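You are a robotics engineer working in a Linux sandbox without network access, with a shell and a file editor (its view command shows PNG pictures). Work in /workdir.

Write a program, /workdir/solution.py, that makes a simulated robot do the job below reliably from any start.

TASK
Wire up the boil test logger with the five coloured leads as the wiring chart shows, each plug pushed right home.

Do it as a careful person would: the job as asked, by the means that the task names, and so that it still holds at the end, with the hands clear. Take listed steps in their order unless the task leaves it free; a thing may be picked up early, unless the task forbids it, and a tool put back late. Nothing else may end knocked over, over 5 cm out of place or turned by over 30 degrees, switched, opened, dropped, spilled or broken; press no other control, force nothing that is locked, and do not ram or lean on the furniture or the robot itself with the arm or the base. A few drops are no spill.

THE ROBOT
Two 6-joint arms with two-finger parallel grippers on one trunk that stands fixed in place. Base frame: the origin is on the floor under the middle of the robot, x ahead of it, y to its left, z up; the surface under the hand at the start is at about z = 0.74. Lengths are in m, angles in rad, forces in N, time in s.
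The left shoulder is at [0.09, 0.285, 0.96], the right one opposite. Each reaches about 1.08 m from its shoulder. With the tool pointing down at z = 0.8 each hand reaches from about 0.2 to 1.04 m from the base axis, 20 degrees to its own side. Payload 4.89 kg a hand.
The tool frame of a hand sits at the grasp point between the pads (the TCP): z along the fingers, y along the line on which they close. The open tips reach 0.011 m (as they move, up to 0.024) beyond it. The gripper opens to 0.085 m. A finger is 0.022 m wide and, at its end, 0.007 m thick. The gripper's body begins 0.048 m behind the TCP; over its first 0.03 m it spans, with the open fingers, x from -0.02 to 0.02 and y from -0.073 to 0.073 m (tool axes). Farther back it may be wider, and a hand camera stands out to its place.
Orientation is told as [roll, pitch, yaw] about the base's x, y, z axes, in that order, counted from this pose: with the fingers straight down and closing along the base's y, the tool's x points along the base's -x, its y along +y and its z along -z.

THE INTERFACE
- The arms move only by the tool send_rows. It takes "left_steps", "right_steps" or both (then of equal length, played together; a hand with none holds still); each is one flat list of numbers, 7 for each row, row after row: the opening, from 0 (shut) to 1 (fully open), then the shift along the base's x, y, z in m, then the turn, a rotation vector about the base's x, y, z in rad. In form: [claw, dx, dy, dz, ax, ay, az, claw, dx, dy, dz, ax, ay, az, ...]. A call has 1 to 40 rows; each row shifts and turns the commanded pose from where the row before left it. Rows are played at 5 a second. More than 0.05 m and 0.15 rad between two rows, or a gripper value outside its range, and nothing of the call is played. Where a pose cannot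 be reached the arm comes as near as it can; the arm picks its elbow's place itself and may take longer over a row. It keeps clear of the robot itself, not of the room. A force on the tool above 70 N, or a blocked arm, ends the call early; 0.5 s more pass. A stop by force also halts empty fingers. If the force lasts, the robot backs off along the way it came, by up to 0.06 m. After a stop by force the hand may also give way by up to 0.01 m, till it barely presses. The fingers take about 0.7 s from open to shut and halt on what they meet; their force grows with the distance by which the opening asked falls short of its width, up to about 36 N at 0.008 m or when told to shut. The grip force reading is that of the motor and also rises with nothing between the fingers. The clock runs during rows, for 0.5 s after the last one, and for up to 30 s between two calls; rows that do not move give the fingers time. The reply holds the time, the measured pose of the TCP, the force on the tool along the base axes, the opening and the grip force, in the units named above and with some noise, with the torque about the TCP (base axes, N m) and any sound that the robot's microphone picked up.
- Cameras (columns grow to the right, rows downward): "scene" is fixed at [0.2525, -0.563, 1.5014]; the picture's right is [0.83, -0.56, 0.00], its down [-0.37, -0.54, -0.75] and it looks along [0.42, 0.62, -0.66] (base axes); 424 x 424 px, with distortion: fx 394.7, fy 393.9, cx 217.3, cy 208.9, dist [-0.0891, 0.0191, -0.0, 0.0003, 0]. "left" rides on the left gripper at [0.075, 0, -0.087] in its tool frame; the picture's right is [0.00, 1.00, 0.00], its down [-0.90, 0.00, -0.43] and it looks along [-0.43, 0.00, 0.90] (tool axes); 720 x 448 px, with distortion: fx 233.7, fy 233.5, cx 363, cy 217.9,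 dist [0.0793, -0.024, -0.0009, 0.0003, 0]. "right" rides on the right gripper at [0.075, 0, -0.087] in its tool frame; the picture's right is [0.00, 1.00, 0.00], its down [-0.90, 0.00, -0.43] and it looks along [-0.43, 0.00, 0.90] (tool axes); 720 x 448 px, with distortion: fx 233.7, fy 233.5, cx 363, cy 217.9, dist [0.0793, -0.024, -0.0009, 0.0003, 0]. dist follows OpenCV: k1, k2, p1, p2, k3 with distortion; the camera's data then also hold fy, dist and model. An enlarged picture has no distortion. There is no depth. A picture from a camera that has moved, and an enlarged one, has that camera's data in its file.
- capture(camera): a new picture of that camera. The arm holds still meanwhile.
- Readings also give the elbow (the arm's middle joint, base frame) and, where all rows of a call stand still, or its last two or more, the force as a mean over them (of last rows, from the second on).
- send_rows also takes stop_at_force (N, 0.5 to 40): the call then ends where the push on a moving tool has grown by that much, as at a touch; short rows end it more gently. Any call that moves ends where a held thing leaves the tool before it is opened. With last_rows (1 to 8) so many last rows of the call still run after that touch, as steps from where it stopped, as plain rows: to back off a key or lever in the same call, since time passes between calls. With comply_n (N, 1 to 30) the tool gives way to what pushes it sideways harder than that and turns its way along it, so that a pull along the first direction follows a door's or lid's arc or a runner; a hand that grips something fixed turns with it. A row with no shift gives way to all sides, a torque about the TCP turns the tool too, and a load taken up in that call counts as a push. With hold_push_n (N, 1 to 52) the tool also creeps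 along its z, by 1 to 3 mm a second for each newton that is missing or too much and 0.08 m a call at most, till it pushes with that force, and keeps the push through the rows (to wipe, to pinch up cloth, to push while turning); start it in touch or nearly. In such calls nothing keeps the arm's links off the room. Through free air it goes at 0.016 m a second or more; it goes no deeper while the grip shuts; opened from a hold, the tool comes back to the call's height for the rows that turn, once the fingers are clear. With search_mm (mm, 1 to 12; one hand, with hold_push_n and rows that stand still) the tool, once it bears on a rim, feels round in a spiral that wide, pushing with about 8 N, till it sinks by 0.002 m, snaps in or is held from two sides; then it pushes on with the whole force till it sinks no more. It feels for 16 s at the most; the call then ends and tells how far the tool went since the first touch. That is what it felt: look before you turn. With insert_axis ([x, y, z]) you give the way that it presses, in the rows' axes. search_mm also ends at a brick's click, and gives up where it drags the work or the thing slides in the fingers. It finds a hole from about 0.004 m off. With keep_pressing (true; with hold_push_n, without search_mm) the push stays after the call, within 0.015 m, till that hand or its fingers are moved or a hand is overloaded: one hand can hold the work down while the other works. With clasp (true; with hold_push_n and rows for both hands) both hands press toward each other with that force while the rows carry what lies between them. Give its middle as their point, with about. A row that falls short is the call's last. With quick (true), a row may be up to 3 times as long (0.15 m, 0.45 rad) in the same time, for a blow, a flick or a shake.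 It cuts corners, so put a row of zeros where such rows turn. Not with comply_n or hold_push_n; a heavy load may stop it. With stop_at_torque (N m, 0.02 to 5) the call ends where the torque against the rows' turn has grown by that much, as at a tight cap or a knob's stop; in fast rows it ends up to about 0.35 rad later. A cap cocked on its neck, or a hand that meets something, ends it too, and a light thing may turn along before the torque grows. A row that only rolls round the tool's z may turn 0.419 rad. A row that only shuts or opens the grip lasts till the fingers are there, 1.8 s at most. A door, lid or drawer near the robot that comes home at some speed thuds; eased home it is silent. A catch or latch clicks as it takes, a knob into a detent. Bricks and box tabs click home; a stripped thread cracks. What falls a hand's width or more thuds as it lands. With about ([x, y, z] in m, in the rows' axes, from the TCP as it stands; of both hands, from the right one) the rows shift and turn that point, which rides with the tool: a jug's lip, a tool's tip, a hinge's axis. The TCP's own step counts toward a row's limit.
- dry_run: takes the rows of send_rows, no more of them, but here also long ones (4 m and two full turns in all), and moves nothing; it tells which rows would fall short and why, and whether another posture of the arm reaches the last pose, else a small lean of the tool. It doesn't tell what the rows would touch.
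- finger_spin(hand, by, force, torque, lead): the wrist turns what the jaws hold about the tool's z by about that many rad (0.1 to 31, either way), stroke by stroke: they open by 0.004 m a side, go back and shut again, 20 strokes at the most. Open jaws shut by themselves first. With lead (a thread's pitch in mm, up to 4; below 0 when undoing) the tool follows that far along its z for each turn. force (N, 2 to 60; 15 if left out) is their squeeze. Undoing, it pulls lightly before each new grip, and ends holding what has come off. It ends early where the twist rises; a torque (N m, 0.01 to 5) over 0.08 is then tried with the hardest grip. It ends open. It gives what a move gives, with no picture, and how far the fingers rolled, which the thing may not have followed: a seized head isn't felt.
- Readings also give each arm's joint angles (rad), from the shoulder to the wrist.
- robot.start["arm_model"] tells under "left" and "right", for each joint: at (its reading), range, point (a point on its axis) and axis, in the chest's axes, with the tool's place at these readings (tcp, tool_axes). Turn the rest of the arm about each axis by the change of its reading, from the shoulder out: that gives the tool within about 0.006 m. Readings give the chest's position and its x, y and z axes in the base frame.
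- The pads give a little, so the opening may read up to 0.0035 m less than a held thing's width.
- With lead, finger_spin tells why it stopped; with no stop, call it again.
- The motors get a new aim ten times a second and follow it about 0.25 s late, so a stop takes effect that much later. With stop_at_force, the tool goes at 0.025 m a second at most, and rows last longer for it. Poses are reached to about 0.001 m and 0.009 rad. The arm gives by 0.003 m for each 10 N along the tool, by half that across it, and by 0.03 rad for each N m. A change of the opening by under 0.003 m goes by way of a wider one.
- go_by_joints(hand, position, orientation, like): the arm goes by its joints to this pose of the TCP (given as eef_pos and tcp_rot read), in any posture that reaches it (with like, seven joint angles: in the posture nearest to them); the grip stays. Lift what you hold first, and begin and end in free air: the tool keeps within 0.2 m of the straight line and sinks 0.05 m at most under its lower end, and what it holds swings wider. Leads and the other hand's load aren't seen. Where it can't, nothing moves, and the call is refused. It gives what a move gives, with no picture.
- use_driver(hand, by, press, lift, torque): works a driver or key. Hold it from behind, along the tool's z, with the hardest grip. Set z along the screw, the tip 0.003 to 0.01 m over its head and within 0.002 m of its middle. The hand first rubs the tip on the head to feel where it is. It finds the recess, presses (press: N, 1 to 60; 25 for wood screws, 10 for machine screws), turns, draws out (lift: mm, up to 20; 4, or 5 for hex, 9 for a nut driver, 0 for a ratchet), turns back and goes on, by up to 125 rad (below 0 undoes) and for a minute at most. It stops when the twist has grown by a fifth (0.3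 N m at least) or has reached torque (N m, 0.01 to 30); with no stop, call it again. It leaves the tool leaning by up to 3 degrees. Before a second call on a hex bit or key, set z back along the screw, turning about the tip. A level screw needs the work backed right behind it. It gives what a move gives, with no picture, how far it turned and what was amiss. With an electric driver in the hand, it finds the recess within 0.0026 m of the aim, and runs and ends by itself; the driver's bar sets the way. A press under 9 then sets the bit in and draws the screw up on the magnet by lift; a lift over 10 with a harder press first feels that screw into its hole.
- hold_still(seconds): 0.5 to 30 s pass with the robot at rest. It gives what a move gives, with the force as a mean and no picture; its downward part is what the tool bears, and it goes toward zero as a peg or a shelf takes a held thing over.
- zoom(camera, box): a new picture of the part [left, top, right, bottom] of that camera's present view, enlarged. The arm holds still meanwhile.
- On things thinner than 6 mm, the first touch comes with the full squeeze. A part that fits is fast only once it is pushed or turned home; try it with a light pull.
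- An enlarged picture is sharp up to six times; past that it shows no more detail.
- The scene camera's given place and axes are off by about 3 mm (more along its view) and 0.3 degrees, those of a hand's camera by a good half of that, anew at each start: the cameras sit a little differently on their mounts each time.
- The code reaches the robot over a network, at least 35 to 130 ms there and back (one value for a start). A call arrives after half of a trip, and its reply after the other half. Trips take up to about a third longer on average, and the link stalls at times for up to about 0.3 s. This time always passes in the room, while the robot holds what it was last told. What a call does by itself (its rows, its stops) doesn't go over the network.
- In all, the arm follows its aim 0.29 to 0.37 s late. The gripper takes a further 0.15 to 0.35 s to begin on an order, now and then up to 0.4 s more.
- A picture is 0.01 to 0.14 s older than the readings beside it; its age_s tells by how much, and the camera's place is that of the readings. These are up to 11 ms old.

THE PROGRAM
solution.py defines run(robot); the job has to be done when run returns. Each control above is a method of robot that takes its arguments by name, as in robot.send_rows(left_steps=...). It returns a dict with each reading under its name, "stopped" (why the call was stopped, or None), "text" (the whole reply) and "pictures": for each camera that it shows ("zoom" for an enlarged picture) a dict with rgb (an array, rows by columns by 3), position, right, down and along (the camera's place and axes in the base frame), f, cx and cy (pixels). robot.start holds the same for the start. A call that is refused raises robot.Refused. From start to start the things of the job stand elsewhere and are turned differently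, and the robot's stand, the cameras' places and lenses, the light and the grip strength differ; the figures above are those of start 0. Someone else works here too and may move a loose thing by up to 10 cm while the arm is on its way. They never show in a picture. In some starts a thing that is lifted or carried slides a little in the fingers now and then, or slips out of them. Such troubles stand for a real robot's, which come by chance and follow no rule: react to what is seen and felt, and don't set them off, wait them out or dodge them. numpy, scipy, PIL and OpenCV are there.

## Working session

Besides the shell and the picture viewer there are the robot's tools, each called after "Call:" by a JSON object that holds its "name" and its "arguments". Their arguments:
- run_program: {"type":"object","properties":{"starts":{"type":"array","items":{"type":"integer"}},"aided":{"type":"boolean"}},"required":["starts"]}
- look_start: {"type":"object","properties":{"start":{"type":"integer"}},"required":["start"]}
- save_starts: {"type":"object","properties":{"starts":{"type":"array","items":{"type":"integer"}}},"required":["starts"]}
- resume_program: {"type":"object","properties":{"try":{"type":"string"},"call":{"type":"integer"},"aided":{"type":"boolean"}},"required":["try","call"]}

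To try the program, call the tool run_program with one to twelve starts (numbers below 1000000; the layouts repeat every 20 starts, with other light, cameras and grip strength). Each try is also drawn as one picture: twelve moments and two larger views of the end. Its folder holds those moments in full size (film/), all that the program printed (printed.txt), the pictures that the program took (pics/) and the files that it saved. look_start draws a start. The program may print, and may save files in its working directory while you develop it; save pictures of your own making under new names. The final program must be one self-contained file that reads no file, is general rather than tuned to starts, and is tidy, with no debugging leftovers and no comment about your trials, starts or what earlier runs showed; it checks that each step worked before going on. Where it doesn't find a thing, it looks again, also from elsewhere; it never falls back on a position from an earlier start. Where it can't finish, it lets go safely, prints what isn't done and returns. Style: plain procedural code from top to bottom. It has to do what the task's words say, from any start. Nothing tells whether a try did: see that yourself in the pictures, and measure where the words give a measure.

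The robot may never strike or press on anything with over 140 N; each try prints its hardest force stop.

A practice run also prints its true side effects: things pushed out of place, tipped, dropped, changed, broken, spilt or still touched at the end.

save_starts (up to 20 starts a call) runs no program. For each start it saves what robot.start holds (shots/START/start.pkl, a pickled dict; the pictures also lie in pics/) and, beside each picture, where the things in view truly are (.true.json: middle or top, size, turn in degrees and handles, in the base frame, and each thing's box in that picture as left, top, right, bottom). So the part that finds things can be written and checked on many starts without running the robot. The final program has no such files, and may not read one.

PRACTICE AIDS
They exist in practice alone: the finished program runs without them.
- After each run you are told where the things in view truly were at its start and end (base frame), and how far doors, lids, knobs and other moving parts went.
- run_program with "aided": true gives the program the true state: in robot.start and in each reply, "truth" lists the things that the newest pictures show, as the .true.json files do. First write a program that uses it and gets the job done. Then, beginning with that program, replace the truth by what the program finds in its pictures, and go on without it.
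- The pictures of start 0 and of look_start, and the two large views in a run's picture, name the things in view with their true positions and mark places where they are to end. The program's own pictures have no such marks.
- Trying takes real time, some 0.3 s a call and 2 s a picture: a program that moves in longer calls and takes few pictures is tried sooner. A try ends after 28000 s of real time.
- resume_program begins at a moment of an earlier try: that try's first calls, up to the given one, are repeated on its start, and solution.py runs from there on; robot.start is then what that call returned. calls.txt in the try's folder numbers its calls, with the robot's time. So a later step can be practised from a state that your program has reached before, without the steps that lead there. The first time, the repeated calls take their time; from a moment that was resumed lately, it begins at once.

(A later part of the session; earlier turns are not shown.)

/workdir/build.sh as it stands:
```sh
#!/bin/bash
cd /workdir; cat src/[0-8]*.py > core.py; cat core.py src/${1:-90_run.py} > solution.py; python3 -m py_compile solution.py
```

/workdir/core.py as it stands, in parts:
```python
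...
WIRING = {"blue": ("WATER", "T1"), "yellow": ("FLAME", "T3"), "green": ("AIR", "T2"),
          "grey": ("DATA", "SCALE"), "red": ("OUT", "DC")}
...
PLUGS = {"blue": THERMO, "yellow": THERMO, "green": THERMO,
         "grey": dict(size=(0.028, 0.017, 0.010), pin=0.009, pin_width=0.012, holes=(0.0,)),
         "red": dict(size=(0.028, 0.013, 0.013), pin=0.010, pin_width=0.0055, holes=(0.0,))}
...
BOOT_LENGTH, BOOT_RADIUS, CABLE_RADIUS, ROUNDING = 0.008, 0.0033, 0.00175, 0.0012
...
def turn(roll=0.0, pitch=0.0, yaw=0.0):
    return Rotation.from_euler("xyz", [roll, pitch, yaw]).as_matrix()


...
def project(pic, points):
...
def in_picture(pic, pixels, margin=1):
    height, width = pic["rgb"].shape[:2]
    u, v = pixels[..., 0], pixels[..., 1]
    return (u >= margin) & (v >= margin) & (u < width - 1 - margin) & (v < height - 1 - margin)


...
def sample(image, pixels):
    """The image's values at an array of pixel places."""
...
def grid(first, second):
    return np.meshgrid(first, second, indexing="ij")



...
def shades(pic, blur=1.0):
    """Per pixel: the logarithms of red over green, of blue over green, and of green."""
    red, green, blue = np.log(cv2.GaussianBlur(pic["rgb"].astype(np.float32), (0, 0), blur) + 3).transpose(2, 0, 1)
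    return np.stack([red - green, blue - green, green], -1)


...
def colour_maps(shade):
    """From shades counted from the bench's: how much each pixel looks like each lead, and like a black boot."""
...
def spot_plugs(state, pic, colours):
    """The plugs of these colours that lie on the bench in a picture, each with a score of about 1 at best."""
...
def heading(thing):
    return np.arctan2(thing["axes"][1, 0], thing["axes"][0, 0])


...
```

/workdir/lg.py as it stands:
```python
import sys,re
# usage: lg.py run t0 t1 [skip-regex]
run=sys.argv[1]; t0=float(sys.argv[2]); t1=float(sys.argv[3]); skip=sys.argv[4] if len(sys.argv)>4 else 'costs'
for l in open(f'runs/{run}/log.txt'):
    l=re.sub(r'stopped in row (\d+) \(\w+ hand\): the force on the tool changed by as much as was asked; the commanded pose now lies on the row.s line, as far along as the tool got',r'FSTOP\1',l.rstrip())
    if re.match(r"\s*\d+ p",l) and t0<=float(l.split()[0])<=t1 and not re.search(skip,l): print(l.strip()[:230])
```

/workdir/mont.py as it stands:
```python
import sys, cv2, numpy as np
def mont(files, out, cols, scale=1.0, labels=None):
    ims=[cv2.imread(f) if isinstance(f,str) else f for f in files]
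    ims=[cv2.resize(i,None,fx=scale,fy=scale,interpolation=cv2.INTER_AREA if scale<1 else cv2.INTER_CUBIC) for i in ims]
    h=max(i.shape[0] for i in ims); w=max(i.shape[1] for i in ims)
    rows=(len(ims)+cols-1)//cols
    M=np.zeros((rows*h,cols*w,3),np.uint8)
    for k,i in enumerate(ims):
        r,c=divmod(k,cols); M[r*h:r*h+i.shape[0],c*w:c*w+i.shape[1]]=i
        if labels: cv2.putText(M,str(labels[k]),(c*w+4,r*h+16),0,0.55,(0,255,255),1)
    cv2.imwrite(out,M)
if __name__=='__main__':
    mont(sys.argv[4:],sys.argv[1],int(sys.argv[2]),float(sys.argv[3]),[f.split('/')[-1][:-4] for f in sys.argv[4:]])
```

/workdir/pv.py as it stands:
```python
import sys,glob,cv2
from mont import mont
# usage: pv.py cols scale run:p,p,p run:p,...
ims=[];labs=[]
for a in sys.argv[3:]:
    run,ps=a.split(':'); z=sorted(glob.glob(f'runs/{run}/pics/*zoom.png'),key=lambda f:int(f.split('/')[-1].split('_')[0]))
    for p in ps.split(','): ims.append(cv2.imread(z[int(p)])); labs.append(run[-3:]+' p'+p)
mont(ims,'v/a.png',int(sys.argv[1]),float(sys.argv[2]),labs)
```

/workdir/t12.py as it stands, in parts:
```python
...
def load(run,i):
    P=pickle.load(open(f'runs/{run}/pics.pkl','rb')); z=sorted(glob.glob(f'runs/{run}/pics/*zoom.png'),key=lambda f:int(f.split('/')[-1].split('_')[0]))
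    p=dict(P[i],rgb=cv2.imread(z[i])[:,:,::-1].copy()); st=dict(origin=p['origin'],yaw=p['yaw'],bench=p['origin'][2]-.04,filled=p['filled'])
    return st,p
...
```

View /workdir/v/a.png

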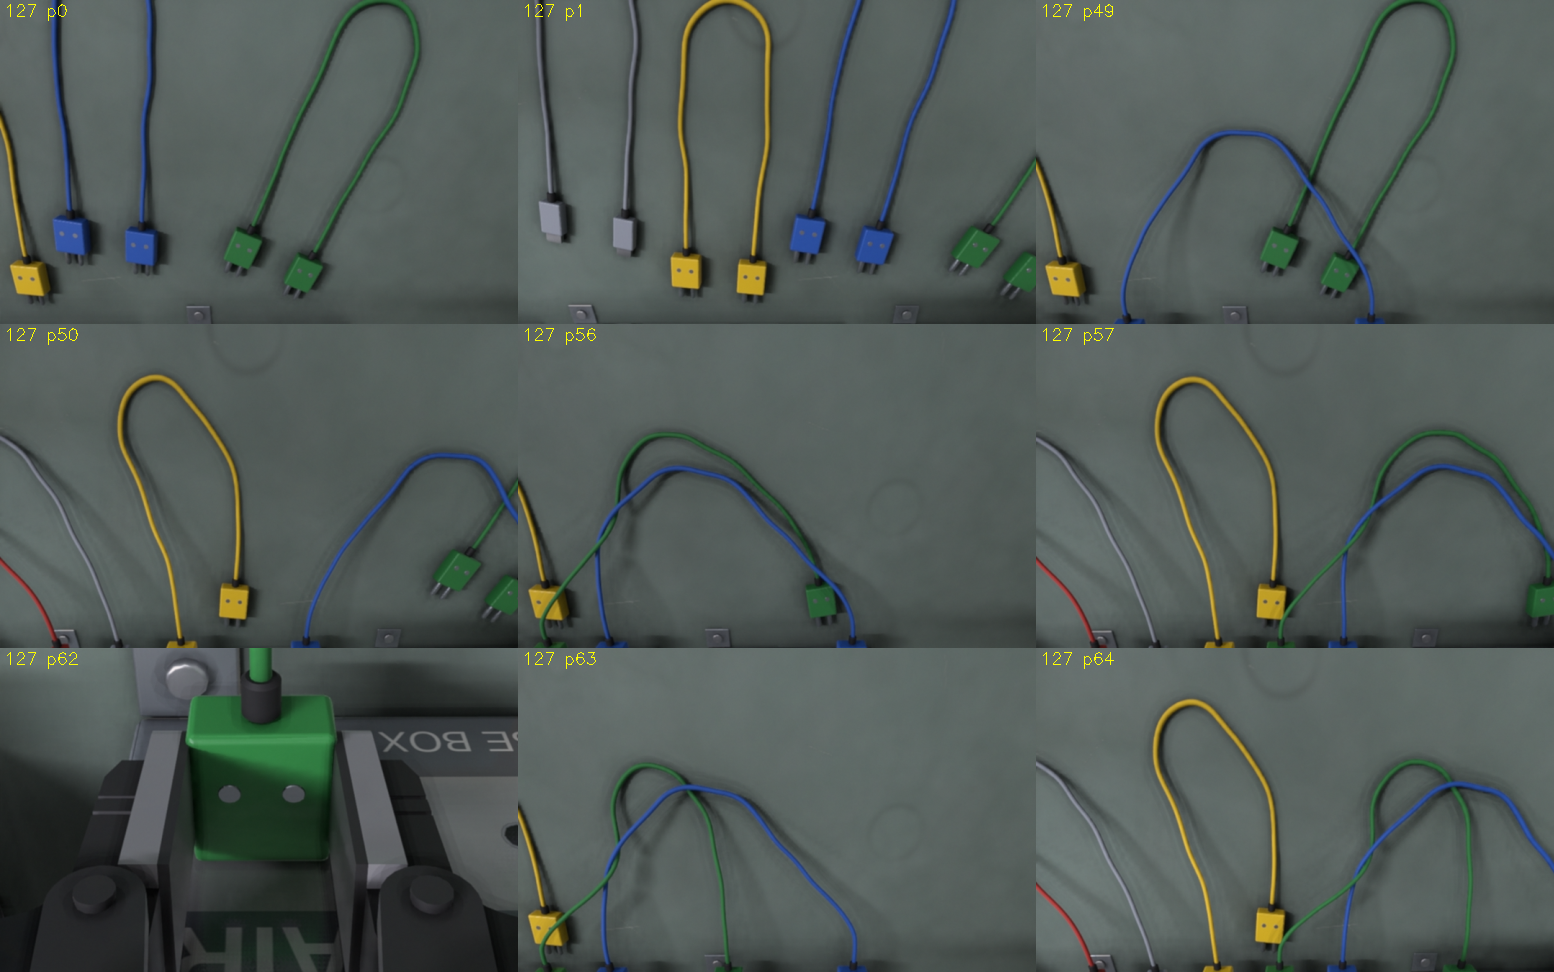

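```bash
cd /workdir && python3 lg.py 011_start129 225 385 'costs|down|holes|enter|trimmed|push|carry|in hand|gap'; python3 lg.py 011_start129 655 720 'costs|down|holes|enter|trimmed|push|carry|in hand|gap'; echo; python3 lg.py 011_start133 440 720 'costs|down|holes|enter|trimmed|push|carry|in hand|gap'; python3 pv.py 4 0.55 011_start129:3,25,32,38,41,44,78,81 011_start133:0,55,62,65,68,72,75,78
```

```text
226 p24 survey left [('blu', -175, 157, 23, 0.99), ('yel', -55, 60, -7, 0.89), ('gre', -84, 309, -22, 0.93), ('gre', -56, 362, -22, 0.92)]
235 p25 MOVE SCALE [-136.5, -143.7, -34.9] 74 1.0
235 p25 grasp 0.25 0.002  None
241 p26 hover [0.1, 2.0, 0.0] -0.006 1.0
250 p26 width 0.0168 [ 0.6 -0.8  0.5]
250 p27 gripped [-0.7, 1.2, -0.0] 0.72 free [-0.3, -0.0, 0.4] 0.035 0.73
286 p31 survey right [('gre', -60, -150, 105, 0.94), ('red', -19, -80, 45, 0.9)]
290 p32 MOVE DATA [-60.4, -150.5, -34.9] 108 0.76
290 p32 dragged or blocked
298 p34 survey right [('gre', -60, -149, 105, 0.93), ('red', -19, -81, 45, 0.93)]
301 p35 MOVE DATA [-60.7, -150.6, -35.0] 108 0.83
301 p35 dragged or blocked
309 p37 survey right [('gre', -63, -150, 113, 0.93), ('red', -19, -80, 45, 0.92)]
312 p38 MOVE DC [-19.6, -80.9, -33.5] 45 0.66
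312 p38 drag 41.0 0.15 [0.0, 0.0, 0.0] [-51.5, -19.4, 0.0] -0.72
332 p38 pinched 0.003
342 p38 dragged or blocked
347 p40 survey right [('gre', -58, -151, 98, 0.95), ('red', -33, -111, 15, 0.91)]
350 p41 MOVE DATA [-57.3, -152.0, -35.0] 100 0.68
350 p41 drag 86.8 0.15 [-0.0, 0.0, 0.0] [-49.0, -25.0, 0.0] -0.95
371 p41 pinched 0.0013
381 p41 dragged or blocked
662 p77 survey left []
669 p78 MOVE DATA [-33.6, -221.8, -35.0] 42 0.86
669 p78 drag 29.0 0.15 [0.0, 0.0, 0.0] [-51.4, -19.5, 0.0] -0.72
690 p78 pinched 0.0063
699 p78 dragged or blocked
704 p80 survey right [('gre', -49, -269, -7, 0.99)]
707 p81 MOVE DATA [-49.9, -268.3, -35.0] -7 0.97
707 p81 grasp 0.25 0.002  None
712 p82 hover [-0.1, -0.8, 0.0] -0.006 1.0

443 p51 MOVE T2 [-95.1, 236.5, -33.4] 21 0.91
443 p51 grasp 0.25 0.002  None
448 p52 hover [0.1, 0.0, 0.1] 0.002 1.0
456 p52 width 0.025 [-0.5  0.1 -0.2]
456 p53 gripped [-0.1, 0.3, -0.1] 1.0 free [0.7, 0.1, -0.6] -0.003 1.0
495 p57 survey left [('yel', -33, 100, 0, 0.89), ('gre', -115, 292, 22, 0.96)]
498 p58 MOVE AIR [-116.1, 292.9, -33.4] 22 0.93
498 p58 grasp 0.15 0.002 crowded [0.0, 0.0, 0.0]
503 p59 hover [-0.3, 0.1, 0.0] 0.008 1.0
518 p59 width None [-2.5  1.9 15. ]
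528 p61 survey left [('yel', -33, 100, 0, 0.88), ('gre', -108, 302, 45, 0.93)]
531 p62 MOVE FLAME [-34.6, 98.9, -33.5] -4 0.42
531 p62 drag 30.0 0.0 [5.4, -9.4, 0.0] [-56.3, -18.0, 0.0] 0.07
552 p62 pinched 0.0
562 p62 dragged or blocked
568 p64 survey left [('yel', -45, 129, 0, 0.96), ('gre', -80, 280, 45, 0.92)]
572 p65 MOVE AIR [-81.3, 279.4, -33.4] 47 0.9
572 p65 grasp 0.15 0.002 crowded [0.0, 0.0, 0.0]
578 p66 hover [-0.3, 0.5, 0.0] 0.003 1.0
592 p66 width 0.0248 [-0.1  0.6  0.5]
592 p67 gripped [0.1, 0.5, -0.0] 0.99 free [0.4, 0.0, -0.5] -0.001 0.99
624 p71 survey left [('yel', -45, 129, 0, 0.95)]
627 p72 MOVE FLAME [-46.1, 129.6, -33.5] 0 0.57
627 p72 drag 30.0 0.0 [0.0, 6.0, 0.0] [-54.9, 18.2, 0.0] 0.01
643 p72 blocked above [-0.2, -0.3, -6.2]
647 p72 dragged or blocked
652 p74 survey left [('yel', -45, 127, 7, 0.87)]
655 p75 MOVE FLAME [-47.3, 130.0, -33.5] 9 0.54
655 p75 drag 30.0 0.0 [-0.9, 5.9, 0.0] [-57.6, 13.6, 0.0] -0.16
676 p75 pinched 0.0067
686 p75 dragged or blocked
691 p77 survey left [('yel', -101, 151, 37, 0.94)]
694 p78 MOVE FLAME [-101.7, 150.6, -33.4] 37 0.85
694 p78 grasp 0.15 0.002 crowded [0.0, 0.0, 0.0]
699 p79 hover [-0.5, -0.2, 0.1] -0.024 1.0
714 p79 width 0.0253 [-0.5 -0.5  0.4]
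714 p80 gripped [0.3, -0.1, 0.0] 0.98 free [-0.3, -0.0, 0.3] -0.0 0.98
```

View /workdir/v/a.png

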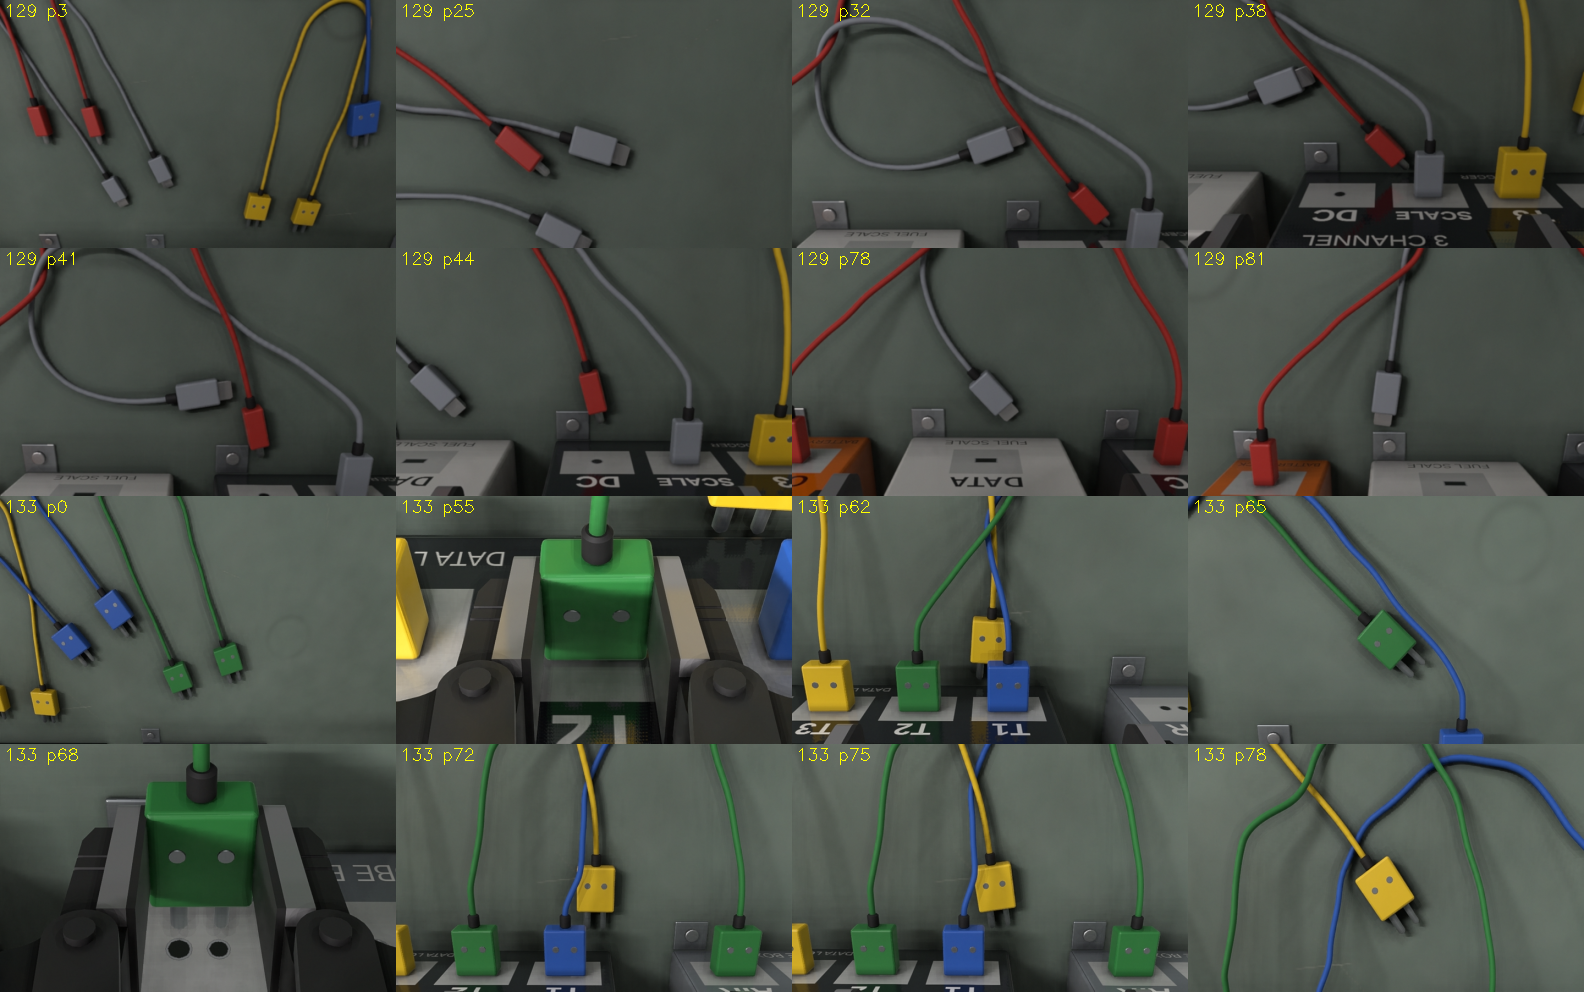

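```bash
cd /workdir && cat t12.py mont.py | head -70
```

```text
# offline check of grasp planning on a logged top picture: run:p:colour
from core import *
import core,pickle,glob,sys
from mont import mont
core.note=lambda *w: print('   ',*w)
def load(run,i):
    P=pickle.load(open(f'runs/{run}/pics.pkl','rb')); z=sorted(glob.glob(f'runs/{run}/pics/*zoom.png'),key=lambda f:int(f.split('/')[-1].split('_')[0]))
    p=dict(P[i],rgb=cv2.imread(z[i])[:,:,::-1].copy()); st=dict(origin=p['origin'],yaw=p['yaw'],bench=p['origin'][2]-.04,filled=p['filled'])
    return st,p
if __name__=='__main__':
  ims=[]
  core.hover=lambda *a: False
  core.let_go=lambda *a: None
  for a in sys.argv[1:]:
    run,i,col=a.split(':'); st,p=load(run,int(i)); print(a)
    f=min(spot_plugs(st,p,[col]),key=lambda f:abs(project(p,f['at'])[0]-360)); plug=fit_plug(f,[p],LYING); sh=surroundings(st,p,plug)
    g=plan_grasp(st,plug,sh); im=p['rgb'][:,:,::-1].copy(); drag_by_cable(st,'left',plug,sh)
    for k,c in (('all',(255,255,255)),('solid',(255,0,255))):
        for u in project(p,sh[k][::3]): cv2.circle(im,tuple(u.astype(int).tolist()),0,c,-1)
    if g:
        for s,hw in ((0*UP,g['opening']/2+.007),(g['entry'],.007)):
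            if s is not None: cv2.polylines(im,[project(p,g['point']+s+np.array([[-.011,-hw,0],[.011,-hw,0],[.011,hw,0],[-.011,hw,0]])@turn(yaw=g['yaw']).T).astype(np.int32)],True,(0,255,255),1)
    ims.append(im[:,130:590])
  mont(ims,'v/a.png',4,0.9)
import sys, cv2, numpy as np
def mont(files, out, cols, scale=1.0, labels=None):
    ims=[cv2.imread(f) if isinstance(f,str) else f for f in files]
    ims=[cv2.resize(i,None,fx=scale,fy=scale,interpolation=cv2.INTER_AREA if scale<1 else cv2.INTER_CUBIC) for i in ims]
    h=max(i.shape[0] for i in ims); w=max(i.shape[1] for i in ims)
    rows=(len(ims)+cols-1)//cols
    M=np.zeros((rows*h,cols*w,3),np.uint8)
    for k,i in enumerate(ims):
        r,c=divmod(k,cols); M[r*h:r*h+i.shape[0],c*w:c*w+i.shape[1]]=i
        if labels: cv2.putText(M,str(labels[k]),(c*w+4,r*h+16),0,0.55,(0,255,255),1)
    cv2.imwrite(out,M)
if __name__=='__main__':
    mont(sys.argv[4:],sys.argv[1],int(sys.argv[2]),float(sys.argv[3]),[f.split('/')[-1][:-4] for f in sys.argv[4:]])
```

```bash
cd /workdir && cat > src/52_cables.py <<'EOF'


def trace_cable(pic, plug):
    """Follows a plug's cable in a picture from above. Gives places 2 mm apart from the pins on, and
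    whether another lead lies over each."""
    maps = colour_maps(shades(pic) - pic["bench"])
    own, foreign = maps[plug["colour"]], np.max([maps[name] for name in WIRING if name != plug["colour"]], axis=0)
    covered = (foreign > 0.6) if plug["colour"] == "grey" else (own < 0.5)
    scale = pic["f"] / np.linalg.norm(plug["at"] - pic["position"])
    track = cv2.GaussianBlur(np.maximum(own, 0.5 * foreign), (0, 0), 0.001 * scale)
    kind, yaw = PLUGS[plug["colour"]], heading(plug) + np.pi
    along = np.arange(-kind["size"][0] / 2 - kind["pin"], kind["size"][0] / 2 + BOOT_LENGTH + 0.002, 0.002)
    places = list(plug["at"] + np.outer(along, turn(yaw=yaw)[:, 0]))
    kinks, bends = (a.reshape(-1, 1) for a in grid(np.linspace(-0.45, 0.45, 19), np.linspace(-0.06, 0.06, 13)))
    for _ in range(40):
        yaws = yaw + kinks + bends * np.arange(12)
        arcs = places[-1] + 0.002 * np.cumsum(np.stack([np.cos(yaws), np.sin(yaws), 0 * yaws], -1), axis=1)
        pixels = project(pic, arcs)
        scores = (sample(track, pixels) * in_picture(pic, pixels)).mean(1) - 0.3 * abs(kinks[:, 0]) - abs(bends[:, 0])
        best = scores.argmax()
        if scores[best] < 0.25 or not in_picture(pic, pixels[best, 5]):
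            break
        places, yaw = places + list(arcs[best, :2]), yaws[best, 1]
    places = np.array(places)
    return places, (sample(covered.astype(np.float32), project(pic, places)) > 0.5) & (np.arange(len(places)) > len(along))
EOF
./build.sh && cat > t13.py <<'EOF'
from t12 import *
import time
ims=[];labs=[]
for a in sys.argv[1:]:
    run,ps=a.split(':')
    for i in ps.split(','):
        st,p=load(run,int(i)); im=p['rgb'][:,:,::-1].copy()
        for f in spot_plugs(st,p,list(WIRING)):
            if f['score']<0.7: continue
            t=time.time(); pl,cov=trace_cable(p,f)
            for u,c in zip(project(p,pl),cov): cv2.circle(im,tuple(np.round(u).astype(int).tolist()),3 if c else 0,(255,0,255) if c else (255,255,255),-1)
        ims.append(im); labs.append(run[-3:]+' '+i)
print(time.time()-t)
mont(ims,'v/a.png',3,0.8,labs)
EOF
python3 t13.py 011_start122:2,3,55 011_start129:1,2,3 011_start133:0,1 011_start124:1 011_start120:0,3 011_start131:0
```

```text
0.027762889862060547
```

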